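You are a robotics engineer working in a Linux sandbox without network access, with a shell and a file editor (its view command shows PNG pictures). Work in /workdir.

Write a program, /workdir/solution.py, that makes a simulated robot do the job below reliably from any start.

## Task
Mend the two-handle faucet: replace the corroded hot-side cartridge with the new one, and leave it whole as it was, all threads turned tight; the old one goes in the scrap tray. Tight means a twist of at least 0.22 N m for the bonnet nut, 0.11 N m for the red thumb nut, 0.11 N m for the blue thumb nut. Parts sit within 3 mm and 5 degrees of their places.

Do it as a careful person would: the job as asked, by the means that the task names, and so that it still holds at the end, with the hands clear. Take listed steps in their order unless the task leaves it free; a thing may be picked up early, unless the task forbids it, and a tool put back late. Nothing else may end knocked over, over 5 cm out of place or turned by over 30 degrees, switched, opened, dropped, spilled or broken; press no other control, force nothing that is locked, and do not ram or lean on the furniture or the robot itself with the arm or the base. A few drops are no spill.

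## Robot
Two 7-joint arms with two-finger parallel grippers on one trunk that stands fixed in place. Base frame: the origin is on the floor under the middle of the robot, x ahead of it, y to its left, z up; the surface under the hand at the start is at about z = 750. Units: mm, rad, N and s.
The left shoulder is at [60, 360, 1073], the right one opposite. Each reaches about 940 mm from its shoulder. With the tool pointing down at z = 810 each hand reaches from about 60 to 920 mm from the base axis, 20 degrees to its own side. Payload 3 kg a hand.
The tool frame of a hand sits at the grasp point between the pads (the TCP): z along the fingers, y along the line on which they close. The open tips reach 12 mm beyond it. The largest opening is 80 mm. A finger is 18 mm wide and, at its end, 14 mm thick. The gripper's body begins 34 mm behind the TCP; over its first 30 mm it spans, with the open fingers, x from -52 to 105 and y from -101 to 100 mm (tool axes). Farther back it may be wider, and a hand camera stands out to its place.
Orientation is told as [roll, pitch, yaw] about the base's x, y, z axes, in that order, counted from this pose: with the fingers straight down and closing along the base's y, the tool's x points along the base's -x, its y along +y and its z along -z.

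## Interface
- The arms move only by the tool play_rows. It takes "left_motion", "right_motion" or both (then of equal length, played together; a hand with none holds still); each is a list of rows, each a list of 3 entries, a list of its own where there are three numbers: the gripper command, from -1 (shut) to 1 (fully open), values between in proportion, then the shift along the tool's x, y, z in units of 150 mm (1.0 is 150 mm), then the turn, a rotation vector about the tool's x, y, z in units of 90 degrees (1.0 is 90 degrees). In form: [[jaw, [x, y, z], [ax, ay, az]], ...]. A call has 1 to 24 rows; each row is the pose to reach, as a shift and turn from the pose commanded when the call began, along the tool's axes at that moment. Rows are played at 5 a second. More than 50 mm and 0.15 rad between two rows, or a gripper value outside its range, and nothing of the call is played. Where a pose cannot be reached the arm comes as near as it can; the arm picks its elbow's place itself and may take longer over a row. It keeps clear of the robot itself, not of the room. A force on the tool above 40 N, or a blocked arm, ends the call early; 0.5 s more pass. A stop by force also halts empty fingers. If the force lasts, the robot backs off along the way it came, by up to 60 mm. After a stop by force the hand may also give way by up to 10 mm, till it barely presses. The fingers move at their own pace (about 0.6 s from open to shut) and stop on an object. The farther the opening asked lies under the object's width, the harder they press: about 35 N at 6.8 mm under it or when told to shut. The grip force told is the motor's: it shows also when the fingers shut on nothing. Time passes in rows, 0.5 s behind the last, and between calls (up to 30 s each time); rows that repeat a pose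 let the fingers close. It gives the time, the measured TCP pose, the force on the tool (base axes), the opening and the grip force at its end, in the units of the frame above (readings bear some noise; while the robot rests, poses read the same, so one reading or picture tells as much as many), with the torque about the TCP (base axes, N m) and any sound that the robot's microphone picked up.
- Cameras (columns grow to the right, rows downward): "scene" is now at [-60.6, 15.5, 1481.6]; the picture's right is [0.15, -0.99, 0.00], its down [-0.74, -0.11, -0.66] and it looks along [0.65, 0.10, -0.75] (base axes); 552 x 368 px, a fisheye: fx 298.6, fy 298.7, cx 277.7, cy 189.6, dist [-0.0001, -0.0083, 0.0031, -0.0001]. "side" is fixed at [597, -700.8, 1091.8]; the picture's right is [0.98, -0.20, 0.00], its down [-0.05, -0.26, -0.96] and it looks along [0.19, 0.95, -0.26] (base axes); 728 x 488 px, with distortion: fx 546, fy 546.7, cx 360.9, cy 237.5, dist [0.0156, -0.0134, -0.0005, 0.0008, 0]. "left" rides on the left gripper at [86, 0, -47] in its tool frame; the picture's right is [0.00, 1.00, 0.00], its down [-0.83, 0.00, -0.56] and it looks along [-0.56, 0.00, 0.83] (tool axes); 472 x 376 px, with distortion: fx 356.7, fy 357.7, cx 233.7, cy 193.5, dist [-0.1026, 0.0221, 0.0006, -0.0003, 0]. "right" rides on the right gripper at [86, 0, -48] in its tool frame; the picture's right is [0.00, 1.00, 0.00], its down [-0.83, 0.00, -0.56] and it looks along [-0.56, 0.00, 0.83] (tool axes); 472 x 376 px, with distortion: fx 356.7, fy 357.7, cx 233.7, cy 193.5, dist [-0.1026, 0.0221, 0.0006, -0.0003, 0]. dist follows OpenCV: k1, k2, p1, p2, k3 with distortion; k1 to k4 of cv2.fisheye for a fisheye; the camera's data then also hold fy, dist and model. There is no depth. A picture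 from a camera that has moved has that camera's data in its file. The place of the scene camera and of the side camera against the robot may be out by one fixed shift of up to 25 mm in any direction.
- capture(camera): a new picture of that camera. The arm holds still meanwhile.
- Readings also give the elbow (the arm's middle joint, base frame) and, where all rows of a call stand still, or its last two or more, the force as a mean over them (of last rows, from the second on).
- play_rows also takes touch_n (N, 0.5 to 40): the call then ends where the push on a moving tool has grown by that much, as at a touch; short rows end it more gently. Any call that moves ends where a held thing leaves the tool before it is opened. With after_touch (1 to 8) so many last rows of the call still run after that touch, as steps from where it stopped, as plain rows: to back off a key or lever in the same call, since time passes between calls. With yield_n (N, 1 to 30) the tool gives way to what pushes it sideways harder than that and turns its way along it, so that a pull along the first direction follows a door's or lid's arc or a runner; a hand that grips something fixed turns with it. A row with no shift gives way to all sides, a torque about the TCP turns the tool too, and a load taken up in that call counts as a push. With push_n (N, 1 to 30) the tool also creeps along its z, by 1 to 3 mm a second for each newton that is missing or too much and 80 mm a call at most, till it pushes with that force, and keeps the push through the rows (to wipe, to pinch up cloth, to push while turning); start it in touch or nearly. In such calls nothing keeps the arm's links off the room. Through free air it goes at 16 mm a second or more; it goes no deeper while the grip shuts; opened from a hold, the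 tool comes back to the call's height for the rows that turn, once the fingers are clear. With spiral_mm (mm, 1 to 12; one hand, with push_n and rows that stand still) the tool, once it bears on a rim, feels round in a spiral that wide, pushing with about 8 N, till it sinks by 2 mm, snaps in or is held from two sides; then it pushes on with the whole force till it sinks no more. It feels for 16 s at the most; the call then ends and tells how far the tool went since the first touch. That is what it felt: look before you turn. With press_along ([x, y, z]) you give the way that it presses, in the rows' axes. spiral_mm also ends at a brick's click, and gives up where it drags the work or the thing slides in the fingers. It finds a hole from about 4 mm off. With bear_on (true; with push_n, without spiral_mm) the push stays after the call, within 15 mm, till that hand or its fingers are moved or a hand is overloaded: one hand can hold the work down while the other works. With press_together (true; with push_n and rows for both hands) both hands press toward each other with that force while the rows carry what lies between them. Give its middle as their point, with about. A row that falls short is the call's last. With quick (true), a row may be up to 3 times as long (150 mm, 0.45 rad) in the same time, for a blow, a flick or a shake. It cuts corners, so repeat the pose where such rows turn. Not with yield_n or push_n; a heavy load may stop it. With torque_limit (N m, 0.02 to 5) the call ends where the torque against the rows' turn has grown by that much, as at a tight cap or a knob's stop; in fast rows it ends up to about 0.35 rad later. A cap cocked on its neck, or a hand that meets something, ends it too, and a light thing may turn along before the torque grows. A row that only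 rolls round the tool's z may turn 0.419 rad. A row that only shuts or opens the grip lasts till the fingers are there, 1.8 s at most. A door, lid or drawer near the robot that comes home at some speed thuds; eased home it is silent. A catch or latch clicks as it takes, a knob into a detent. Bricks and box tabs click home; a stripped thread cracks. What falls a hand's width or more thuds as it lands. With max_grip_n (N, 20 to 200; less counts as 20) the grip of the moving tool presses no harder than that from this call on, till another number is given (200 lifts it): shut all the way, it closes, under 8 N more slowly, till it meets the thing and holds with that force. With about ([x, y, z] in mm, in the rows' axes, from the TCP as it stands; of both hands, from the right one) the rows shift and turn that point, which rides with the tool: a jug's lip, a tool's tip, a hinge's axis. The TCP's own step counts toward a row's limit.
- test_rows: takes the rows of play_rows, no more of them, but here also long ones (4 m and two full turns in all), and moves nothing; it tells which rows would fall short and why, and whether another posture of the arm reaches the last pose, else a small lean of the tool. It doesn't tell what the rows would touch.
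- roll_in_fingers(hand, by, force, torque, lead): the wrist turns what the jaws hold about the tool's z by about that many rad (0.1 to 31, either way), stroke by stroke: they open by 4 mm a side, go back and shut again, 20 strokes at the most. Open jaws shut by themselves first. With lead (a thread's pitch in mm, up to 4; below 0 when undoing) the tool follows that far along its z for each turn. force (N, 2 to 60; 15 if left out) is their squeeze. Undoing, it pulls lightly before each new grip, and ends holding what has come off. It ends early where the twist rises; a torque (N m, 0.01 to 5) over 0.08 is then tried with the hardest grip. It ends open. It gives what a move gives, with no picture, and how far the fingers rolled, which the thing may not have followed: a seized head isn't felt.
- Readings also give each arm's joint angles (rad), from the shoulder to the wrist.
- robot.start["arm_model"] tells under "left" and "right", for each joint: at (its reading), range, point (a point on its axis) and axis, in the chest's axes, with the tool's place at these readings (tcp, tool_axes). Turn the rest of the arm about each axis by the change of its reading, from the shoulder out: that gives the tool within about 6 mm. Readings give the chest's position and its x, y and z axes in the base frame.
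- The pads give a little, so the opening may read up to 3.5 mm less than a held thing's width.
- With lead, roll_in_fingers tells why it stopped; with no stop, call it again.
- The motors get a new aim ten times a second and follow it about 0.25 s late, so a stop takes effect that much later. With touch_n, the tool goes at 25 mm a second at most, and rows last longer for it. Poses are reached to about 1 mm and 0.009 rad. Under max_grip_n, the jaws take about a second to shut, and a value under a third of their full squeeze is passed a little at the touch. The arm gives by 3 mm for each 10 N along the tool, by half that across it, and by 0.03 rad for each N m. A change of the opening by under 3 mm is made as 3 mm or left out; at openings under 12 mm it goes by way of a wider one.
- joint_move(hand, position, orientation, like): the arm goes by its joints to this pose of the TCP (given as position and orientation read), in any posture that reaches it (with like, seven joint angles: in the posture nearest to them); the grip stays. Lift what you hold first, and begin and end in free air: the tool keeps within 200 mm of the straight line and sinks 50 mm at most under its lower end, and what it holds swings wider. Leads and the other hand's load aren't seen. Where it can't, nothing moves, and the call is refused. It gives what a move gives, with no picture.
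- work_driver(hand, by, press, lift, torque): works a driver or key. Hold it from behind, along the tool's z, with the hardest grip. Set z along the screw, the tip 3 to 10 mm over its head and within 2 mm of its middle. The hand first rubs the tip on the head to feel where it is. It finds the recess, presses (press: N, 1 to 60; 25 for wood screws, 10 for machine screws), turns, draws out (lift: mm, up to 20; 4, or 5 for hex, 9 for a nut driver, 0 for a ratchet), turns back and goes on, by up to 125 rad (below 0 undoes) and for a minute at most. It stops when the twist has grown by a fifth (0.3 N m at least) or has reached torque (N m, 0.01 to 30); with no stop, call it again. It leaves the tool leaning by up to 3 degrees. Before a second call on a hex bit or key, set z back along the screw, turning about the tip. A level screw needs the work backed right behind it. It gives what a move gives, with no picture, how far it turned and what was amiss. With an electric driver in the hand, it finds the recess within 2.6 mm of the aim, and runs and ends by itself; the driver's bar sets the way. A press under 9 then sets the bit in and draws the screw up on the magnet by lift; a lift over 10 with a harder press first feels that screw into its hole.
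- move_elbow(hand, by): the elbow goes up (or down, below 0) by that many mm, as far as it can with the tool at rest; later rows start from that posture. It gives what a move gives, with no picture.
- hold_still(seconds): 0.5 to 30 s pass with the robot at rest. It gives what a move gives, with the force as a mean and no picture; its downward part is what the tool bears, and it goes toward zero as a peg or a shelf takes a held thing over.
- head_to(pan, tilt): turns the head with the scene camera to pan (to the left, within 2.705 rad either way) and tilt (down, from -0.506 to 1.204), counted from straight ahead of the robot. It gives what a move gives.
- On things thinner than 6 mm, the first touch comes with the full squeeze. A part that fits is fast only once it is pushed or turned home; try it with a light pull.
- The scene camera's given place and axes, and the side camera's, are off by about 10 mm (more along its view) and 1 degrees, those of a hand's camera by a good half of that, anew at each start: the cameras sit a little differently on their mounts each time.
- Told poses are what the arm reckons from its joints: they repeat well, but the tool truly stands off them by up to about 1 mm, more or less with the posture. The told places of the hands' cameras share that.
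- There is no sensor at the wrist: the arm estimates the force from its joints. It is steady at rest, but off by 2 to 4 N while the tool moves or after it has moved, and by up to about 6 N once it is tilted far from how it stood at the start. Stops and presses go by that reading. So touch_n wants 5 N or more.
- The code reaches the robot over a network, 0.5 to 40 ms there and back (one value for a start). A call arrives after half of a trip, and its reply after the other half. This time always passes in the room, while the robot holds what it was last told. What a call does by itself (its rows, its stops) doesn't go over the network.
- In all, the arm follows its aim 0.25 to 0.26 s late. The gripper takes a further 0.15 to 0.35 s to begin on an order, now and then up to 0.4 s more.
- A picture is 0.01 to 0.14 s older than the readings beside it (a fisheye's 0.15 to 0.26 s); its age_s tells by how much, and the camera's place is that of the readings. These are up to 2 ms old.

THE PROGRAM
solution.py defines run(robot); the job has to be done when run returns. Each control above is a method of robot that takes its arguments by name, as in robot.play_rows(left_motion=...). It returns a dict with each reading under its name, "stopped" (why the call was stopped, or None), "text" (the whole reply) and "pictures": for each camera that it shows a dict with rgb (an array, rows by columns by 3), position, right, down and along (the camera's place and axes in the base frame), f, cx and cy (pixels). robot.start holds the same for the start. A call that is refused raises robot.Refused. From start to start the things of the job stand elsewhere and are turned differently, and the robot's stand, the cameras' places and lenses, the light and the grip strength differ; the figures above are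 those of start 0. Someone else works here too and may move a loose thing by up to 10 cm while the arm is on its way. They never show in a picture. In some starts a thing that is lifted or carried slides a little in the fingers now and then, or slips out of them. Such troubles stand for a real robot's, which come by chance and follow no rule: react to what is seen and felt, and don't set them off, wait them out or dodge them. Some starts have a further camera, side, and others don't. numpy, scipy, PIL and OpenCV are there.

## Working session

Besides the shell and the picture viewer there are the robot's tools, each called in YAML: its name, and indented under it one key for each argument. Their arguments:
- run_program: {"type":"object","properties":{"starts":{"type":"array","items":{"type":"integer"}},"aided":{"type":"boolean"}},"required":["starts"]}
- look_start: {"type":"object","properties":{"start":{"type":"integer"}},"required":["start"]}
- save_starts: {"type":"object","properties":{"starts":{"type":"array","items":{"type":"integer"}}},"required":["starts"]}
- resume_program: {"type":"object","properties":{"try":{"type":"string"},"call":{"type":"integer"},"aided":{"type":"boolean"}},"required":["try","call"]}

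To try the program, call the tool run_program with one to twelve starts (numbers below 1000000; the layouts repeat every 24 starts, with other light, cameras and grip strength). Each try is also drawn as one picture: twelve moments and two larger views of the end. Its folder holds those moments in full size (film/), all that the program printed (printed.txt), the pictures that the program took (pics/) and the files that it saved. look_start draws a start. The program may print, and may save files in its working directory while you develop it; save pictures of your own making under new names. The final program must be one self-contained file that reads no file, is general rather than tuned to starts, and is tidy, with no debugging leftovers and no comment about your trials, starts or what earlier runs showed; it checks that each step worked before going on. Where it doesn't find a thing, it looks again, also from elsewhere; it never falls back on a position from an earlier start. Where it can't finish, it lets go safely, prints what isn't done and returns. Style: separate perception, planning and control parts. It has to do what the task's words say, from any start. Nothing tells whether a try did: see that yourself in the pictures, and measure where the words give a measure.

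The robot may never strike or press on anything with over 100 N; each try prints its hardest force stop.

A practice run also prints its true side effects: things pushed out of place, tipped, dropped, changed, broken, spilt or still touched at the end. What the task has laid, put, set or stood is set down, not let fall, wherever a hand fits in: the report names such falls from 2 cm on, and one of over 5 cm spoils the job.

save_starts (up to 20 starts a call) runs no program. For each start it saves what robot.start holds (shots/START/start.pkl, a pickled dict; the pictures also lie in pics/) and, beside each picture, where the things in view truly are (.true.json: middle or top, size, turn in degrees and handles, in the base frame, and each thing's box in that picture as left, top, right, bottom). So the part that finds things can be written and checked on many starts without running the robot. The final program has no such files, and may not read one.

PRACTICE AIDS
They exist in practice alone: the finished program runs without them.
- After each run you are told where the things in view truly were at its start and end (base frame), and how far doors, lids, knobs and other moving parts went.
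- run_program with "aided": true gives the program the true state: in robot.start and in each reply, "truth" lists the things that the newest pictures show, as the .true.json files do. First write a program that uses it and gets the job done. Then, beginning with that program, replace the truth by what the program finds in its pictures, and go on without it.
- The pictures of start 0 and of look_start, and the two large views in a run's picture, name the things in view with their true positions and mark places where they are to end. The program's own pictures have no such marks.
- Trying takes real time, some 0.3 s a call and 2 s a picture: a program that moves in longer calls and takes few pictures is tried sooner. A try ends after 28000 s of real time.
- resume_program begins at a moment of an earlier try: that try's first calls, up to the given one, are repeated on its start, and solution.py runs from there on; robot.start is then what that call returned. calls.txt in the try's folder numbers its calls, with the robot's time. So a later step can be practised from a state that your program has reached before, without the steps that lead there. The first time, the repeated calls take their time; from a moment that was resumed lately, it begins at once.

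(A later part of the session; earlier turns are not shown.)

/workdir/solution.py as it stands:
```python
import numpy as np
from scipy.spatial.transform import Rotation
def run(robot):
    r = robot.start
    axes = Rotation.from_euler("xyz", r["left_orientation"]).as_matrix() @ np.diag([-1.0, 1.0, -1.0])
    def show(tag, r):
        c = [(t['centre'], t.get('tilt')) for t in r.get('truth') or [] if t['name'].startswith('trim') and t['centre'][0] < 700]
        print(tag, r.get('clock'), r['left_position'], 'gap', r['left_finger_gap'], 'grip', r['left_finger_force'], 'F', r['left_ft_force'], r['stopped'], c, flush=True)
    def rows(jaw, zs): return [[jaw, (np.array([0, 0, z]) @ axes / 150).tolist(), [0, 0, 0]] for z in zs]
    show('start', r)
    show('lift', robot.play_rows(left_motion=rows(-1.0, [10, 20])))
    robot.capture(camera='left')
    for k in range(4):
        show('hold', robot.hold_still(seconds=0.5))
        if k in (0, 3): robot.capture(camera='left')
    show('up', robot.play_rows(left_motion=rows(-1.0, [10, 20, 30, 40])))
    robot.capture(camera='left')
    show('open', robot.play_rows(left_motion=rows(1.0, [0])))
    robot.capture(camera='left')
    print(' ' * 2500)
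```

```bash
cd /workdir; ls -la . src dev; cat dev/build.sh; cat src/1_model.py
```

```text
.:
total 48
drwxr-xr-x 10 agent agent 4096 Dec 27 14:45 .
drwxr-xr-x 22 root  root  4096 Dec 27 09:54 ..
drwxr-xr-x  2 agent agent 4096 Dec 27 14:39 __pycache__
drwxr-xr-x  2 agent agent 4096 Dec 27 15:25 dev
drwxr-xr-x  2 agent agent 4096 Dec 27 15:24 pics
drwxr-xr-x 65 agent agent 4096 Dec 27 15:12 runs
drwxr-xr-x 26 agent agent 4096 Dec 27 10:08 shots
-rw-r--r--  1 agent agent 1104 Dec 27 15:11 solution.py
drwxr-xr-x  2 agent agent 4096 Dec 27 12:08 src
drwxr-xr-x  2 agent agent 4096 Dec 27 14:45 src_013
drwxr-xr-x  3 agent agent 4096 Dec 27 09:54 start0
-rw-r--r--  1 agent agent  660 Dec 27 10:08 tab.py

dev:
total 184
drwxr-xr-x  2 agent agent 4096 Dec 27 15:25 .
drwxr-xr-x 10 agent agent 4096 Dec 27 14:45 ..
-rw-r--r--  1 agent agent 4263 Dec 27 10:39 base.py
-rw-r--r--  1 agent agent  154 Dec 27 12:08 build.sh
-rw-r--r--  1 agent agent 1645 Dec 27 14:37 ds.py
-rw-r--r--  1 agent agent 1037 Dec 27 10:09 e1.py
-rw-r--r--  1 agent agent  485 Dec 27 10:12 e2.py
-rw-r--r--  1 agent agent 1363 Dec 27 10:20 e3.py
-rw-r--r--  1 agent agent  528 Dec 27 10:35 e4.py
-rw-r--r--  1 agent agent 4044 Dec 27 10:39 e5.py
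-rw-r--r--  1 agent agent 2203 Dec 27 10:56 e6.py
-rw-r--r--  1 agent agent 2942 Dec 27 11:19 e7.py
-rw-r--r--  1 agent agent 4672 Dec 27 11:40 e8.py
-rw-r--r--  1 agent agent 2455 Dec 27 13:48 exp1.py
-rw-r--r--  1 agent agent 3942 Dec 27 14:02 exp2.py
-rw-r--r--  1 agent agent  975 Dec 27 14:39 exp3.py
-rw-r--r--  1 agent agent 1104 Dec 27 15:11 exp4.py
-rw-r--r--  1 agent agent 4504 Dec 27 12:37 hook.py
-rw-r--r--  1 agent agent 2477 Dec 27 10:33 kin.py
-rw-r--r--  1 agent agent  252 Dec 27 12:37 lg.sh
-rw-r--r--  1 agent agent  636 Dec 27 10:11 mont.py
-rw-r--r--  1 agent agent 1056 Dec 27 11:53 mz.py
-rw-r--r--  1 agent agent  711 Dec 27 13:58 p14.py
-rw-r--r--  1 agent agent 5263 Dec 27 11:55 per0.py
-rw-r--r--  1 agent agent  197 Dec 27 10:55 pr.sh
-rw-r--r--  1 agent agent 2484 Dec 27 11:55 t1.py
-rw-r--r--  1 agent agent  649 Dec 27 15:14 t10.py
-rw-r--r--  1 agent agent 1812 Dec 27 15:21 t11.py
-rw-r--r--  1 agent agent 1623 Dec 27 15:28 t12.py
-rw-r--r--  1 agent agent 1639 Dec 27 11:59 t2.py
-rw-r--r--  1 agent agent 2638 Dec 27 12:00 t3.py
-rw-r--r--  1 agent agent  834 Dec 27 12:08 t4.py
-rw-r--r--  1 agent agent 8011 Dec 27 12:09 t5.out
-rw-r--r--  1 agent agent 1382 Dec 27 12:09 t5.py
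-rw-r--r--  1 agent agent  565 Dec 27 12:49 t6.py
-rw-r--r--  1 agent agent  912 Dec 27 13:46 t7.py
-rw-r--r--  1 agent agent 1280 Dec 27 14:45 t8.py
-rw-r--r--  1 agent agent  815 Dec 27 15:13 t9.py
-rw-r--r--  1 agent agent  986 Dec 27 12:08 tools.py
-rw-r--r--  1 agent agent  755 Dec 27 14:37 v1.py
-rw-r--r--  1 agent agent  376 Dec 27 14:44 v2.py

src:
total 80
drwxr-xr-x  2 agent agent  4096 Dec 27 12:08 .
drwxr-xr-x 10 agent agent  4096 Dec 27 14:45 ..
-rw-r--r--  1 agent agent  7071 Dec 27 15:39 1_model.py
-rw-r--r--  1 agent agent 15501 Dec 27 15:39 2_perception.py
-rw-r--r--  1 agent agent 14084 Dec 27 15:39 3_planning.py
-rw-r--r--  1 agent agent  8878 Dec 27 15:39 4_control.py
-rw-r--r--  1 agent agent 16923 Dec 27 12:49 5_job.py
cd /workdir; cat src/[1-9]_*.py > solution.py; [ "$1" = final ] || cat dev/hook.py >> solution.py; python3 -m py_compile solution.py && wc -l solution.py
"""Replaces the hot-side cartridge of a two-handle faucet.

Lengths are in mm and angles in degrees, in the robot's base frame, unless a name says otherwise.
"""
from dataclasses import dataclass, replace
from functools import partial
from itertools import islice, product

import cv2
import numpy as np
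from scipy.optimize import least_squares
from scipy.spatial.transform import Rotation

UP = np.array([0.0, 0.0, 1.0])


def heading(yaw):
    return np.array([np.cos(np.radians(yaw)), np.sin(np.radians(yaw)), 0.0])


def bearing(vector):
    return float(np.degrees(np.arctan2(vector[1], vector[0])))


def at_height(point, z):
    return np.array([point[0], point[1], z])


def ring(radius, height, count=72):
    angle = np.arange(count) * 2 * np.pi / count
    return np.column_stack([radius * np.cos(angle), radius * np.sin(angle), np.full(count, height)])


def leaning(lean, yaw):
    """The rotation that turns by yaw and leans the upright by that much toward it."""
    return Rotation.from_euler("yz", [lean, yaw], degrees=True).as_matrix()


class Trouble(Exception):
    """A step has not worked."""


# ======================================================================================
# The faucet and its parts
# ======================================================================================

ROUGH_TABLE_HEIGHT = 750.0
FAUCET_HEIGHT = 133.0
HANDLES_APART = 204.0
STEM_SHOULDER, STEM_TIP = 110.0, 123.5      # over the table, with the cartridge fitted


@dataclass(frozen=True)
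class Shape:
    """A round thing: convex pieces from the top down, each made of rings (radius, height)."""
    pieces: tuple
    colour: str = ""
    underside: tuple = ()   # the pieces from the foot up, for a view from below

    @property
    def rings(self):
        return np.array([ring for piece in self.pieces for ring in piece])

    @property
    def radius(self):
        return self.rings[:, 0].max()

    @property
    def height(self):
        return self.rings[:, 1].max()

    def depth(self, axis):
        """How far the thing reaches down from its middle when its axis points this way."""
        radii, heights = self.rings.T
        return np.max(radii * np.hypot(*axis[:2]) - (heights - self.height / 2) * axis[2])


@dataclass(frozen=True)
class Lie:
    """How a shape lies: where its middle is and how it is turned from the upright."""
    shape: Shape
    middle: np.ndarray
    turn: np.ndarray

    @classmethod
    def upright(cls, shape, foot):
        return cls(shape, foot + shape.height / 2 * UP, np.eye(3))

    @property
    def axis(self):
        return self.turn[:, 2]

    @property
    def foot(self):
        return self.middle - self.shape.height / 2 * self.axis

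    @property
    def lean(self):
        return float(np.degrees(np.arccos(np.clip(self.axis[2], -1, 1))))

    @property
    def points(self):
        return self.foot + np.vstack([ring(*level, 12) for level in self.shape.rings]) @ self.turn.T

    def moved(self, shift):
        return replace(self, middle=self.middle + shift)

    def changed(self, change):
        """Shifted by the first three numbers, tipped by the last two (rad)."""
        tip = Rotation.from_rotvec(np.append(change[3:], 0)).as_matrix()
        return Lie(self.shape, self.middle + change[:3], self.turn @ tip)


@dataclass(frozen=True)
class Part:
    name: str
    shape: Shape
    standing: Shape         # the edges that show best when it stands by itself
    fitted: Shape           # and when it is the topmost part on the faucet
    level: float            # of its foot over the table, when fitted
    grip: float             # where the fingers take it, over its foot
    width: float            # between the pads
    tilt: float = 0.0       # of the hand, so that the palm clears the stem
    pitch: float = 0.0
    turns: float = 0.0

    @property
    def opening(self):
        return self.width + 15

    @property
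    def slender(self):
        return self.shape.height > 4 * self.shape.radius

    @property
    def most_tilt(self):
        """Of a hand that sets the part down; beyond it the wrist would touch the table."""
        return 85.0 if self.slender else 68.0

    @property
    def thread(self):
        """How much higher it sits when it is screwed off."""
        return self.pitch * self.turns


@dataclass(frozen=True)
class Vessel:
    name: str
    colour: str
    side: float
    floor: float
    rim: float


def circle(radius, height):
    return ((radius, height),)


def cylinder(radius, low, high):
    return ((radius, low), (radius, high))


def stem(level, hidden):
    """The stem's pieces for a part whose foot is at `level` and which hides `hidden` mm of it."""
    shoulder, tip = STEM_SHOULDER - level, STEM_TIP - level
    thread = cylinder(2.9, max(hidden, shoulder), tip)
    shank = cylinder(5.9, hidden, shoulder - 1.4) + circle(4.5, shoulder)
    return (thread, shank) if hidden < shoulder else (thread,)


def thumb_nut(colour):
    body = cylinder(10.7, 0.0, 14.3) + circle(8.05, 17.0)
    shape = Shape((circle(8.05, 17.0), body), colour, (circle(3.3, 0.0), body))
    plain = Shape((body,), colour)
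    return Part(f"{colour} thumb nut", shape, plain, plain, 116.0, 16.0, 21.1, pitch=1.0, turns=3.0)


def cartridge(name, colour):
    pieces = stem(52.0, 19.4) + (cylinder(12.0, 17.0, 19.4), cylinder(10.3, 0.0, 17.0))
    upper = Shape(stem(52.0, 19.4) + (cylinder(12.0, 18.5, 19.4),), colour)
    return Part(name, Shape(pieces, colour, pieces[::-1]), upper, upper, 52.0, 48.0, 11.3)


def handle():
    body = cylinder(21.6, 0.0, 26.5)
    shape = Shape((circle(3.7, 26.5), body), "white", (circle(6.2, 0.0), body))
    return Part("handle", shape, shape, Shape(stem(89.0, 26.5) + (body,), "white"), 89.0, 21.0, 42.8)


def trim_cover():
    hole, top, edge = circle(6.7, 33.3), circle(18.9, 33.3), circle(24.4, 27.5)
    body = circle(24.4, 0.0) + edge + top
    shape = Shape((hole, top, top + edge, body), "", (circle(20.3, 0.0), circle(24.4, 0.0), body))
    return Part("trim cover", shape, Shape((hole, top, edge)), Shape(stem(52.0, 33.3) + (top, edge)),
                52.0, 22.0, 48.5, tilt=40.0)


def bonnet_nut():
    body = cylinder(17.5, 0.0, 18.0)
    shape = Shape((circle(6.2, 18.0), body), "brass", (circle(14.2, 0.0), body))
    return Part("bonnet nut", shape, shape, Shape(stem(58.0, 18.0) + (body,), "brass"),
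                58.0, 13.5, 35.0, tilt=40.0, pitch=1.5, turns=3.0)


def socket():
    shape = Shape((circle(11.1, 16.5), circle(13.7, 16.5), cylinder(13.7, 0.0, 16.5)), "brass")
    return Part("socket", shape, shape, shape, 52.0, 0.0, 0.0)


RED_NUT, BLUE_NUT = thumb_nut("red"), thumb_nut("blue")
OLD_CARTRIDGE, NEW_CARTRIDGE = cartridge("old cartridge", "green"), cartridge("new cartridge", "brass")
HANDLE, COVER, BONNET, SOCKET = handle(), trim_cover(), bonnet_nut(), socket()
PARTS = (RED_NUT, BLUE_NUT, OLD_CARTRIDGE, NEW_CARTRIDGE, HANDLE, COVER, BONNET, SOCKET)
DISH = Vessel("spares dish", "blue", 100.0, 4.0, 14.0)
TRAY = Vessel("scrap tray", "red", 130.0, 4.0, 22.0)
```

```bash
cd /workdir; cat src/2_perception.py
```

```text
# ======================================================================================
# Perception
# ======================================================================================

PATCH = 50.0
COLOURS = {
    "": lambda r, g, b, mid: r > 0,
    "red": lambda r, g, b, mid: (r > 1.8 * g) & (r > 1.8 * b) & (g < 1.3 * b),
    "blue": lambda r, g, b, mid: (b > 1.35 * r) & (b > 1.1 * g),
    "green": lambda r, g, b, mid: (g > 1.15 * r) & (g > b),
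    "brass": lambda r, g, b, mid: (g > 1.5 * b) & (r < 1.6 * g) & (r > 0.9 * g),
    "white": lambda r, g, b, mid: (r < 1.3 * b) & (b < 1.2 * r) & (g > 1.15 * mid),
}


class View:
    """A picture of a hand camera. `mount` is the camera's error: a shift and a turn (rad)."""

    def __init__(self, picture, mount):
        self.picture = picture
        self.focal = np.array([picture["f"], picture.get("fy", picture["f"])])
        self.middle = np.array([picture["cx"], picture["cy"]])
        self.dist = np.asarray(picture.get("dist", np.zeros(5)), float)
        self.set_mount(mount)

        self.rgb = cv2.GaussianBlur(picture["rgb"].astype(np.float32), (0, 0), 0.8)
        red, green, blue = np.moveaxis(self.rgb, 2, 0)
        mid = float(np.median(green))
        self.tones = np.dstack([(red + green + blue) / 6, red - green, green - blue])
        soft = cv2.GaussianBlur(self.tones, (0, 0), 0.9)
        du, dv = (cv2.Sobel(soft, cv2.CV_32F, *order) / 8 for order in ((1, 0), (0, 1)))
        self.edges = np.dstack([(du * du).sum(2), (du * dv).sum(2), (dv * dv).sum(2)])
        self.broad_edges = cv2.GaussianBlur(self.edges, (0, 0), 1.6)
        self.grain = 3 * float(np.median(self.edges[..., 0] + self.edges[..., 2]))
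        self.masks = {colour: test(red + 3, green + 3, blue + 3, mid) for colour, test in COLOURS.items()}

    def set_mount(self, mount):
        told = np.column_stack([self.picture[axis] for axis in ("right", "down", "along")])
        self.place = self.picture["position"] + told @ mount[:3]
        self.axes = told @ Rotation.from_rotvec(mount[3:]).as_matrix()

    def project(self, points):
        local = (points - self.place) @ self.axes
        x, y = np.moveaxis(local[..., :2] / np.maximum(local[..., 2:], 1.0), -1, 0)
        k1, k2, p1, p2, k3 = self.dist
        rr = np.minimum(x * x + y * y, 1.5)
        gain = 1 + rr * (k1 + rr * (k2 + rr * k3))
        u = x * gain + 2 * p1 * x * y + p2 * (rr + 2 * x * x)
        v = y * gain + p1 * (rr + 2 * y * y) + 2 * p2 * x * y
        return np.stack([u, v], -1) * self.focal + self.middle

    def on_level(self, pixels, z):
        """Where the rays through the pixels meet the level plane at height z."""
        flat = (np.reshape(pixels, (-1, 1, 2)) - self.middle) / self.focal
        flat = cv2.undistortPoints(flat, np.eye(3), self.dist)[:, 0]
        rays = np.column_stack([flat, np.ones(len(flat))]) @ self.axes.T
        return self.place + rays * ((z - self.place[2]) / np.minimum(rays[:, 2], -1e-3))[:, None]

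    def shows(self, pixels):
        rows, columns = self.rgb.shape[:2]
        return np.all((pixels >= 2) & (pixels < (columns - 3, rows - 3)), axis=-1)


def sample(image, pixels):
    u, v = np.moveaxis(pixels.astype(np.float32), -1, 0)
    return cv2.remap(image, u, v, cv2.INTER_LINEAR, borderMode=cv2.BORDER_REPLICATE)


def outline(view, shape, foot, turn=np.eye(3), spacing=2.0):
    """Points (from the foot) on the shape's visible edges, and the edges' normals in the picture."""
    from_below = (view.place - foot) @ turn[:, 2] < shape.height / 2
    points, normals, nearer = [], [], []
    for piece in shape.underside if from_below else shape.pieces:
        corners = np.vstack([ring(*level) for level in piece]) @ turn.T
        pixels = view.project(foot + corners)
        hull = cv2.convexHull(pixels.astype(np.float32), returnPoints=False)[:, 0]
        hull = np.append(hull, hull[0])
        run = np.append(0, np.cumsum(np.linalg.norm(np.diff(pixels[hull], axis=0), axis=1)))
        marks = np.linspace(0, run[-1], int(np.clip(run[-1] / spacing, 12, 400)), endpoint=False)
        own = np.column_stack([np.interp(marks, run, corners[hull, k]) for k in range(3)])
        line = view.project(foot + own)
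        along = np.roll(line, -1, 0) - np.roll(line, 1, 0)
        outward = along[:, ::-1] * (1, -1) / (np.hypot(*along.T)[:, None] + 1e-6)
        free = np.ones(len(line), bool)
        for other, out in nearer:
            free &= (line @ out.T - np.sum(other * out, axis=1)).max(1) > 1
        points.append(own[free])
        normals.append(outward[free])
        nearer.append((line, outward))
    return np.vstack(points), np.vstack(normals)


def edge_support(view, points, normals, feet, broad=False):
    """For each foot, the share of the outline that lies along edges of the picture."""
    pixels = view.project(feet[:, None] + points)
    uu, uv, vv = np.moveaxis(sample(view.broad_edges if broad else view.edges, pixels), -1, 0)
    nu, nv = normals.T
    across = uu * nu * nu + 2 * uv * nu * nv + vv * nv * nv
    along = uu + vv - across
    return np.mean(view.shows(pixels) * across / (across + 4 * along + view.grain), axis=1)


def colour_share(view, shape, foot, turn=np.eye(3)):
    """The share of the shape's image that has the shape's colour."""
    inside = np.zeros(view.rgb.shape[:2], np.uint8)
    for piece in shape.pieces:
        pixels = view.project(foot + np.vstack([ring(*level, 24) for level in piece]) @ turn.T)
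        cv2.fillConvexPoly(inside, cv2.convexHull(np.round(pixels).astype(np.int32)), 1)
    return float(view.masks[shape.colour][inside > 0].mean()) if inside.any() else 0.0


def edge_errors(view, shape, foot, reach, turn=np.eye(3)):
    """Pairs the outline with the edges within `reach` pixels; gives their distances for any pose."""
    points, normals = outline(view, shape, foot, turn)
    pixels = view.project(foot + points)
    steps = np.arange(-reach - 0.5, reach + 0.75, 0.25)
    tones = sample(view.tones, pixels[:, None] + steps[:, None] * normals[:, None])
    slope = np.linalg.norm(tones[:, 4:] - tones[:, :-4], axis=2)
    peak = slope.max(1)
    crest = np.maximum(slope - 0.7 * peak[:, None], 0) + 1e-9
    edges = pixels + (crest @ steps[2:-2] / crest.sum(1))[:, None] * normals
    weight = view.shows(pixels) * peak ** 2 / (peak ** 2 + 4 * view.grain)
    return lambda foot, new_turn=turn: weight * np.sum(
        (view.project(foot + points @ turn @ new_turn.T) - edges) * normals, axis=1)


def refine(view, shape, foot):
    for reach in (3, 2):
        errors = edge_errors(view, shape, foot, reach)
        xy = least_squares(lambda xy: np.append(errors(np.append(xy, foot[2])), 0.1 * (xy - foot[:2])),
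                           foot[:2], loss="soft_l1", f_scale=0.5).x
        foot = np.append(xy, foot[2])
    return foot


def best_match(view, shape, guess, span):
    """The best place within `span` of the guess for the shape's foot, and its edge support."""
    tiles = int(np.ceil(span / 20))
    half = span / tiles
    middles = (np.arange(tiles) * 2 + 1) * half - span
    candidates = []
    for middle in (guess + (x, y, 0) for x in middles for y in middles):
        corners = middle + shape.height / 2 * UP + ring(1.4 * half, 0.0, 8)
        if not view.shows(view.project(np.vstack([corners, corners.mean(0)]))).any():
            continue
        step = 1.5 * np.linalg.norm(middle + shape.height * UP - view.place) / view.focal[0]
        offsets = np.linspace(-half, half, int(2 * half / step) + 2)
        feet = middle + np.array([(x, y, 0) for x in offsets for y in offsets])
        support = edge_support(view, *outline(view, shape, middle, spacing=4.0), feet)
        candidates.append((support.max(), feet[support.argmax()]))
    best = (guess, 0.0)
    for _, foot in sorted(candidates, key=lambda candidate: -candidate[0])[:8]:
        if colour_share(view, shape, foot) > 0.2:
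            foot = refine(view, shape, foot)
            support = edge_support(view, *outline(view, shape, foot), foot[None])[0]
            best = max(best, (foot, support), key=lambda match: match[1])
    return best


def shifted_supports(view, lie, shifts):
    """A coarse edge support for the lie, at each of these shifts."""
    edges = outline(view, lie.shape, lie.foot, lie.turn, spacing=4.0)
    return edge_support(view, *edges, lie.foot + shifts, broad=True)


def lie_support(views, lie):
    colour = np.mean([colour_share(view, lie.shape, lie.foot, lie.turn) for view in views])
    edges = [edge_support(view, *outline(view, lie.shape, lie.foot, lie.turn), lie.foot[None]) for view in views]
    return min(colour / 0.3, 1) * float(np.mean(edges))


def refine_lie(views, lie):
    for reach in (5, 3, 2):
        errors = [edge_errors(view, lie.shape, lie.foot, reach, lie.turn) for view in views]

        def residuals(change):
            new = lie.changed(change)
            return np.concatenate([change * (0.1, 0.1, 0.1, 2, 2), *(error(new.foot, new.turn) for error in errors)])

        lie = lie.changed(least_squares(residuals, np.zeros(5), loss="soft_l1", f_scale=0.5,
                                        x_scale=(1, 1, 1, 0.05, 0.05), max_nfev=8).x)
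    return lie


def spread(rated, most, apart=15.0):
    """The best of the rated lies, with no more than a few at any one place."""
    lies = []
    for _, lie in sorted(rated, key=lambda pair: -pair[0]):
        if sum(np.linalg.norm(lie.middle - other.middle) < apart for other in lies) < 6:
            lies.append(lie)
        if len(lies) == most:
            break
    return lies


def rough_lies(view, part, floors):
    """The lies that one view suggests for the part on square patches of floor (their middles)."""
    leans = (0, 25, 50, 75, 99) if part.slender else (0, 30, 90, 148, 180)
    turns = [leaning(lean, yaw) for lean in leans
             for yaw in np.linspace(0, 360, 1 + int(24 * np.sin(np.radians(lean))), endpoint=False)]
    offsets = np.linspace(-PATCH / 2, PATCH / 2, 20)
    shifts = np.array([(x, y, 0) for x in offsets for y in offsets])
    coloured = cv2.blur(np.float32(view.masks[part.shape.colour]), (21, 21))
    rated = []
    for floor in floors:
        pixels = view.project(floor + shifts + part.shape.radius * UP)
        likely = shifts[view.shows(pixels) & (sample(coloured, pixels[None])[0] > 0.08)]
        for turn in turns if len(likely) else ():
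            lie = Lie(part.shape, floor + part.shape.depth(turn[:, 2]) * UP, turn)
            support = shifted_supports(view, lie, likely)
            rated.append((support.max(), lie.moved(likely[support.argmax()])))
    return spread(rated, 60)


def best_lie(views, part, floors, allowed):
    """The allowed lie near these patches of floor that fits best in all the views, and its support."""
    rated = []
    for view in views:
        for lie in rough_lies(view, part, floors):
            ray = (lie.middle - view.place) / np.linalg.norm(lie.middle - view.place)
            shifts = np.arange(-70, 45, 1.5)[:, None] * ray
            support = sum(shifted_supports(other, lie, shifts) for other in views)
            rated.append((support.max(), lie.moved(shifts[support.argmax()])))
    best = (None, 0.0)
    for lie in spread([pair for pair in rated if allowed(pair[1])], 18):
        lie = refine_lie(views, lie)
        flipped = refine_lie(views, lie.changed(np.array([0, 0, 0, np.pi, 0])))
        for lie in filter(allowed, (lie, flipped)):
            best = max(best, (lie, lie_support(views, lie)), key=lambda pair: pair[1])
    return best


def blobs(view, colour):
    """The convex outlines of the patches that have this colour, the largest first."""
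    mask = cv2.morphologyEx(view.masks[colour].astype(np.uint8), cv2.MORPH_OPEN, np.ones((3, 3)))
    contours = cv2.findContours(mask, cv2.RETR_EXTERNAL, cv2.CHAIN_APPROX_SIMPLE)[0]
    hulls = sorted(map(cv2.convexHull, contours), key=cv2.contourArea, reverse=True)
    return [hull[:, 0].astype(np.float32) for hull in hulls if cv2.contourArea(hull) > 30]


def spot_thumb_nut(view, nut, table):
    """The foot of a thumb nut that sits on a handle anywhere in the view, or None."""
    rise = nut.level - HANDLE.level
    cap = tuple(tuple((r, z + rise) for r, z in piece) for piece in nut.fitted.pieces)
    capped_handle = Shape(cap + HANDLE.shape.pieces[-1:])
    found = [(None, 0.55)]
    for hull in blobs(view, nut.shape.colour):
        centre = view.on_level(cv2.minEnclosingCircle(hull)[0], table + nut.level + 8)[0]
        area = cv2.contourArea(hull) * (np.linalg.norm(centre - view.place) / view.focal[0]) ** 2
        if 100 < area < 1000:
            foot, _ = best_match(view, nut.fitted, centre - 8 * UP, 8)
            found.append((foot, best_match(view, capped_handle, foot - rise * UP, 3)[1]))
    return max(found, key=lambda match: match[1])[0]


def spot_vessel(view, vessel, table):
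    """The middle of the vessel's floor (or None), its yaw, and whether all of it is in view."""
    for hull in blobs(view, vessel.colour):
        rim = view.on_level(hull, table + vessel.rim)[:, :2].astype(np.float32)
        middle, sides, yaw = cv2.minAreaRect(rim)
        if min(sides) > 0.4 * vessel.side and 0.7 * vessel.side < max(sides) < 1.4 * vessel.side:
            whole = min(sides) > 0.9 * vessel.side and max(sides) < 1.25 * vessel.side
            return np.append(middle, table + vessel.floor), yaw, whole
    return None, 0.0, False


class Calibration:
    """Finds the error of a hand camera's mount, and an upright thing's foot, from several views."""
    MOUNT_SPREAD = np.array([6.0, 6.0, 6.0, 0.01, 0.01, 0.01])

    def __init__(self, shape, foot):
        self.shape, self.foot, self.mount = shape, foot, np.zeros(6)
        self.sightings = []

    def add(self, view):
        """Looks for the thing in a further view, and takes the view in if it is there."""
        foot, support = best_match(view, self.shape, self.foot, 30 if len(self.sightings) < 3 else 10)
        if support < 0.3:
            return False
        middle = self.shape.height / 2 * UP
        self.sightings.append((view, view.project(foot + middle)))
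        self._solve(lambda foot: [2 * (view.project(foot + middle) - pixel) for view, pixel in self.sightings])
        return True

    def finish(self, foot_height):
        """Fits the outline in all views, the foot's height being known. Gives the misfit in pixels."""
        rise = foot_height - self.foot[2]
        self.foot = self.foot + rise * UP
        told = self.sightings[0][0].axes
        self.mount = self.mount + np.append(rise * UP @ told, np.zeros(3))
        for reach in (4, 3, 2):
            for view, _ in self.sightings:
                view.set_mount(self.mount)
            errors = [edge_errors(view, self.shape, self.foot, reach) for view, _ in self.sightings]
            self._solve(lambda foot: [0.5 * error(foot) for error in errors])
        return np.median([np.median(np.abs(error(self.foot))) for error in errors])

    def _solve(self, errors):
        def residuals(x):
            for view, _ in self.sightings:
                view.set_mount(x[:6])
            return np.concatenate([x[:6] / self.MOUNT_SPREAD, *errors(np.append(x[6:], self.foot[2]))])

        x = least_squares(residuals, np.append(self.mount, self.foot[:2]), loss="soft_l1",
                          x_scale=np.append(self.MOUNT_SPREAD, (5.0, 5.0))).x
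        residuals(x)
        self.mount, self.foot = x[:6], np.append(x[6:], self.foot[2])
```

```bash
cd /workdir; cat src/3_planning.py
```

```text
# ======================================================================================
# Planning
# ======================================================================================

SLIDE = 22.0        # how far a held part may have slid down in the fingers
LEAST_TILT = -15.0  # beyond this the camera would be lower than the fingertips


@dataclass(frozen=True)
class Pose:
    """The hand leans by `tilt` toward `yaw`, away from its camera, and works about `point`.

    The point rides with the hand, at `offset` in the tool's frame; with a part, it is the part's
    foot. The yaw is not wrapped, as the wrist cannot go round.
    """
    point: np.ndarray
    yaw: float
    tilt: float = 0.0
    offset: tuple = (0.0, 0.0, 0.0)

    @property
    def axes(self):
        return leaning(self.tilt, self.yaw) @ np.diag([-1.0, 1.0, -1.0])

    @property
    def tcp(self):
        return self.point - self.axes @ self.offset

    def by(self, offset):
        """The same pose of the hand, told by another point."""
        return replace(self, point=self.tcp + self.axes @ offset, offset=tuple(offset))

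    def about(self, point):
        return self.by((point - self.tcp) @ self.axes)

    def moved(self, shift):
        return replace(self, point=self.point + shift)

    def at(self, z):
        return replace(self, point=at_height(self.point, z))

    def toward(self, other, share):
        start = self.by(other.offset)
        return replace(other, **{name: getattr(start, name) * (1 - share) + getattr(other, name) * share
                                 for name in ("point", "yaw", "tilt")})

    def hand(self, opening):
        """Points on the fingers, the palm, the wrist and the camera."""
        fingers = [(x, side * (opening / 2 + y), z) for x in (-9, 9) for side in (-1, 1)
                   for y, z in ((0, 12), (14, 12), (0, -10), (20, -10), (26, -34))]
        palm = [(side * x, y, z) for side in (-1, 1) for y in np.linspace(-101, 101, 15)
                for x, z in ((7, -34), (20, -34), (26, -50), (33, -66), (33, -100))]
        wrist = [(x, y, z) for x, y, _ in ring(48.0, 0.0, 12) for z in (-110, -140, -170)]
        camera = list(product((45, 65, 85, 108), (-24, 0, 24), (-28, -70)))
        return self.tcp + np.array(fingers + palm + wrist + camera) @ self.axes.T


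def path(start, goal, step):
    """Poses from start to goal, spaced as the rows of a call may be."""
    distance = np.linalg.norm(goal.point - start.by(goal.offset).point)
    angle = np.hypot(goal.yaw - start.yaw, goal.tilt - start.tilt)
    only_rolls = start.tilt == goal.tilt == 0 and distance < 1.5
    count = int(np.ceil(max(distance / step, angle / (23.0 if only_rolls else 8.0), 1) - 1e-6))
    return [start.toward(goal, (k + 1) / count) for k in range(count)]


def through(corners, step):
    return [pose for start, goal in zip(corners, corners[1:]) for pose in path(start, goal, step)]


def viewpoint(target, yaw, tilt, z):
    """The pose at height z from which the camera has the target ahead of the fingers."""
    pose = Pose(at_height(target, z), yaw, tilt)
    camera = pose.tcp + pose.axes @ (86.0, 0.0, -47.0)
    ray = pose.axes @ (-0.62, 0.0, 0.78)
    seen = camera + ray * (target[2] - camera[2]) / ray[2]
    shift = (target - seen) @ heading(yaw)
    return pose.moved((shift if tilt else min(shift, 0.0)) * heading(yaw))


@dataclass(frozen=True)
class Grasp:
    """How the hand takes a part: its pose about the part's foot, and the part's turn in it."""
    part: Part
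    pose: Pose
    turn: np.ndarray
    width: float
    opening: float

    @classmethod
    def for_work(cls, part, foot, yaw):
        """The grasp with which the part is taken off the faucet and put on it."""
        pose = Pose(foot + part.grip * UP, yaw, part.tilt, (0.0, 0.0, part.tilt / 10)).about(foot)
        return cls(part, pose, pose.axes.T, part.width, part.opening)

    def lie(self, pose):
        """How the part lies when the hand that holds it has this pose."""
        turn = pose.axes @ self.turn
        return Lie(self.part.shape, pose.point + self.part.shape.height / 2 * turn[:, 2], turn)

    def release(self, most_tilt):
        """The hand's tilt that stands the part up, or else lays it flat; and a measure of what is left."""
        tilts = np.arange(LEAST_TILT, most_tilt + 1)
        up = np.column_stack([np.sin(np.radians(tilts)), 0 * tilts, -np.cos(np.radians(tilts))])
        leans = np.degrees(np.arccos(np.clip(up @ self.turn[:, 2], -1, 1)))
        left = np.minimum(leans, 40 + np.abs(leans - 90)) + 0.02 * np.abs(tilts)
        return tilts[left.argmin()], left.min()


@dataclass(frozen=True)
class Block:
    """An obstacle from the table up to `top`: a rectangle, grown all round by `rounding`."""
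    middle: np.ndarray
    top: float
    rounding: float
    yaw: float = 0.0
    half: tuple = (0.0, 0.0)

    def distance(self, points):
        apart = np.abs((points - self.middle) @ np.column_stack([heading(self.yaw), heading(self.yaw + 90)]))
        return np.linalg.norm(np.maximum(apart - self.half, 0), axis=-1) - self.rounding


class Bench:
    """What stands where, and where there is room for the hand."""

    def __init__(self):
        self.table = ROUGH_TABLE_HEIGHT
        self.hot = self.cold = None                     # the axes of the two sides
        self.stack = [SOCKET, OLD_CARTRIDGE, BONNET, COVER, HANDLE, RED_NUT]    # on the hot side
        self.slack = dict.fromkeys(PARTS, 0.0)          # how far each nut is backed off its seat
        self.lies = {}                                  # of the loose parts
        self.astray = set()                             # the loose parts whose lie is in doubt
        self.vessels = {}                               # the floor of each, as a block
        self.blocked = []                               # what has been felt but not seen

    # ---- the faucet ----

    @property
    def along(self):
        return bearing(self.hot - self.cold)

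    def place(self, left, front):
        """The place on the table so far to the hot side, and to the front, of the faucet's middle."""
        middle = at_height((self.hot + self.cold) / 2, self.table)
        return middle + left * heading(self.along) + front * heading(self.along + 90)

    def seat(self, part):
        """Where the part's foot is when it is on the faucet."""
        axis = self.cold if part is BLUE_NUT else self.hot
        return at_height(axis, self.table + part.level + self.slack[part])

    def on_faucet(self, part):
        return part is BLUE_NUT or part in self.stack

    def work_yaw(self, part):
        """The yaw at which the left hand has room for this part at the faucet."""
        return self.along + {BONNET: 25, COVER: 0, OLD_CARTRIDGE: -180, NEW_CARTRIDGE: -180}.get(part, -90)

    # ---- obstacles ----

    def floors(self):
        """The things that a part may stand on."""
        return [Block(self.place(0, 0), self.table + 36, 0, self.along, (150, 55)),
                Block(self.place(0, 0), self.table + 52, 30, self.along, (102, 0)), *self.vessels.values()]

    def floor_under(self, point):
        return at_height(point, max([self.table] + [b.top for b in self.floors() if b.distance(point) <= 0]))

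    def blocks(self, without=None):
        blocks = [*self.floors(), *self.blocked,
                  Block(self.place(0, 0), self.table + 131, 20),
                  Block(self.place(0, 68), self.table + 131, 10, self.along, (0, 66)),
                  Block(self.cold, self.table + FAUCET_HEIGHT, 25)]
        blocks += [Block(self.hot, self.seat(part)[2] + part.shape.height, part.shape.radius)
                   for part in self.stack if part is not without]
        for vessel, floor in self.vessels.items():
            blocks += [Block(floor.middle + (vessel.side / 2 - 1.5) * heading(yaw), self.table + vessel.rim,
                             1.5, yaw, (0, vessel.side / 2)) for yaw in floor.yaw + 90 * np.arange(4)]
        for part, lie in self.lies.items():
            if part is not without:
                length = np.hypot(*lie.axis[:2]) * part.shape.height / 2 * part.slender
                blocks.append(Block(lie.middle, lie.points[:, 2].max(), part.shape.radius + 2,
                                    bearing(lie.axis), (length, 0)))
        return blocks

    def rise(self, points, aside, without=None):
        """How far the points must be raised to clear all that comes within `aside` of them."""
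        tops = np.full(len(points), self.table)
        for block in self.blocks(without):
            tops = np.maximum(tops, np.where(block.distance(points) < aside, block.top, 0))
        return np.max(tops - points[:, 2])

    # ---- routes ----

    def headroom(self, pose, held):
        """How far the pose must be raised for a safe passage. A part is carried low."""
        if not held:
            return self.table + FAUCET_HEIGHT + 12 - pose.hand(80)[:, 2].min()
        hand, load = pose.hand(held.width), held.lie(pose).points
        return max(self.rise(hand, 8) + 10, self.rise(load, 12) + SLIDE, self.table + 42 - load[:, 2].min())

    def way_round(self, start, goal):
        """Corners that lead round the front of the spout, if that lies between the poses."""
        sides = [np.sign((pose.point - self.place(0, 0)) @ heading(self.along)) for pose in (start, goal)]
        return [replace(start.toward(goal, share), point=at_height(self.place(40 * side, 175), start.point[2]))
                for side, share in zip(sides, (0.5, 0.7)) if sides[0] != sides[1]]

    def route(self, start, goal, held):
        """Poses up from the start and over all that is in the way; an empty hand goes on down to the goal."""
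        start = start.by(goal.offset)
        level, step = goal.at(start.point[2]), 16.0 if held else 40.0
        if not held and np.abs(level.hand(80) - start.hand(80)).max() < 10:
            return path(start, goal, 25)
        poses = [start] + through([start, *(self.way_round(start, level) if held else ()), level], step)
        heights = np.array([start.point[2] + self.headroom(pose, held) for pose in poses])
        heights[[0, -1]] = np.maximum(heights[[0, -1]], (start.point[2], goal.point[2]))
        run = np.cumsum([0] + [np.linalg.norm(a.point - b.point) for a, b in zip(poses, poses[1:])])
        heights = np.max(heights - 1.5 * np.maximum(np.abs(run[:, None] - run) - 16, 0), axis=1)
        poses = [pose.at(z) for pose, z in zip(poses, heights)]
        down = [] if held or heights[-1] - goal.point[2] < 0.1 else path(poses[-1], goal, 25)
        return path(start, poses[0], 12 if held else 20) + through(poses, 42) + down

    # ---- grasps and places ----

    def work_grasps(self, part, foot, low, high):
        """The work grasps of a standing part for which there is room, the usual one first."""
        usual = self.along if part.tilt else self.work_yaw(part)
        yaws = sorted(usual + 15 * np.arange(-18, 19), key=lambda yaw: abs(yaw - usual))
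        for aside, yaw in product((8, 4), yaws):
            grasp = Grasp.for_work(part, foot, yaw)
            fits_wrist = abs(yaw - usual) <= 60 if part.tilt else low <= yaw <= high
            if fits_wrist and self.rise(grasp.pose.hand(grasp.opening), aside, part) < -1:
                yield grasp

    def any_grasps(self, part, low, high):
        """Grasps of the part as it lies. Those that let the hand stand it up come first."""
        lie, height = self.lies[part], part.shape.height
        centre = lie.foot + (part.grip if part.slender or lie.lean < 20 else height / 2) * lie.axis
        yaws = low + (bearing(lie.axis) + 15 * np.arange(24) - low) % 360
        rated = []
        for yaw, tilt, (play, aside) in product(yaws[yaws <= high], (LEAST_TILT, 0, 20, 40, 60), ((15, 7), (8, 2))):
            askew = abs(lie.axis @ heading(yaw + 90))
            by_the_ends = askew > 0.96 and not part.slender
            width = height if by_the_ends else part.width
            pose = Pose(centre, yaw, tilt)
            rise = max(self.rise(pose.hand(width + play), aside, part) + 1.2, 0)
            round_side = abs(lie.axis[2]) < 0.7 and not by_the_ends
            most_rise = 10 if round_side else lie.points[:, 2].max() - centre[2] + 5
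            if (by_the_ends or askew < 0.2) and rise <= most_rise:
                pose = pose.moved(rise * UP).about(lie.foot)
                grasp = Grasp(part, pose, pose.axes.T @ lie.turn, width, width + play)
                rated.append((grasp.release(part.most_tilt)[1] + rise + 0.15 * abs(tilt) - play, grasp))
        return [grasp for _, grasp in sorted(rated, key=lambda pair: pair[0])]

    def resting(self, held, floor, yaw, tilt):
        """The pose in which the held part, or else a fingertip, touches this place on a floor."""
        pose = replace(held.pose, yaw=yaw, tilt=tilt)
        lie = held.lie(pose)
        lowest = min(lie.points[:, 2].min(), pose.hand(held.opening)[:, 2].min())
        return pose.moved(floor - at_height(lie.middle, lowest))

    def has_room(self, held, pose):
        above = pose.moved(UP)
        return max(self.rise(held.lie(above).points, 16), self.rise(above.hand(held.opening), 10)) < 0

    def parking(self, held):
        """Poses that set the held part down in front of the faucet, as upright as the hand can."""
        part = held.part
        tilt, _ = held.release(part.most_tilt)
        hot_side, cold_side = range(150, 370, 15), range(-100, -200, -15)
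        lefts = [*cold_side, *hot_side] if part is OLD_CARTRIDGE else [*hot_side, *cold_side]
        steep = tilt > 45
        yaws = self.along - np.array([240, 215]) if steep else [self.along if part.tilt else self.work_yaw(part)]
        for left, front, yaw in product(lefts, (165, 180) if steep else (135, 158, 180), yaws):
            floor = self.place(left, front)
            pose, later = self.resting(held, floor, yaw, tilt), Grasp.for_work(part, floor, yaw)
            if self.has_room(held, pose) and (steep or self.has_room(later, later.pose)):
                yield pose
```

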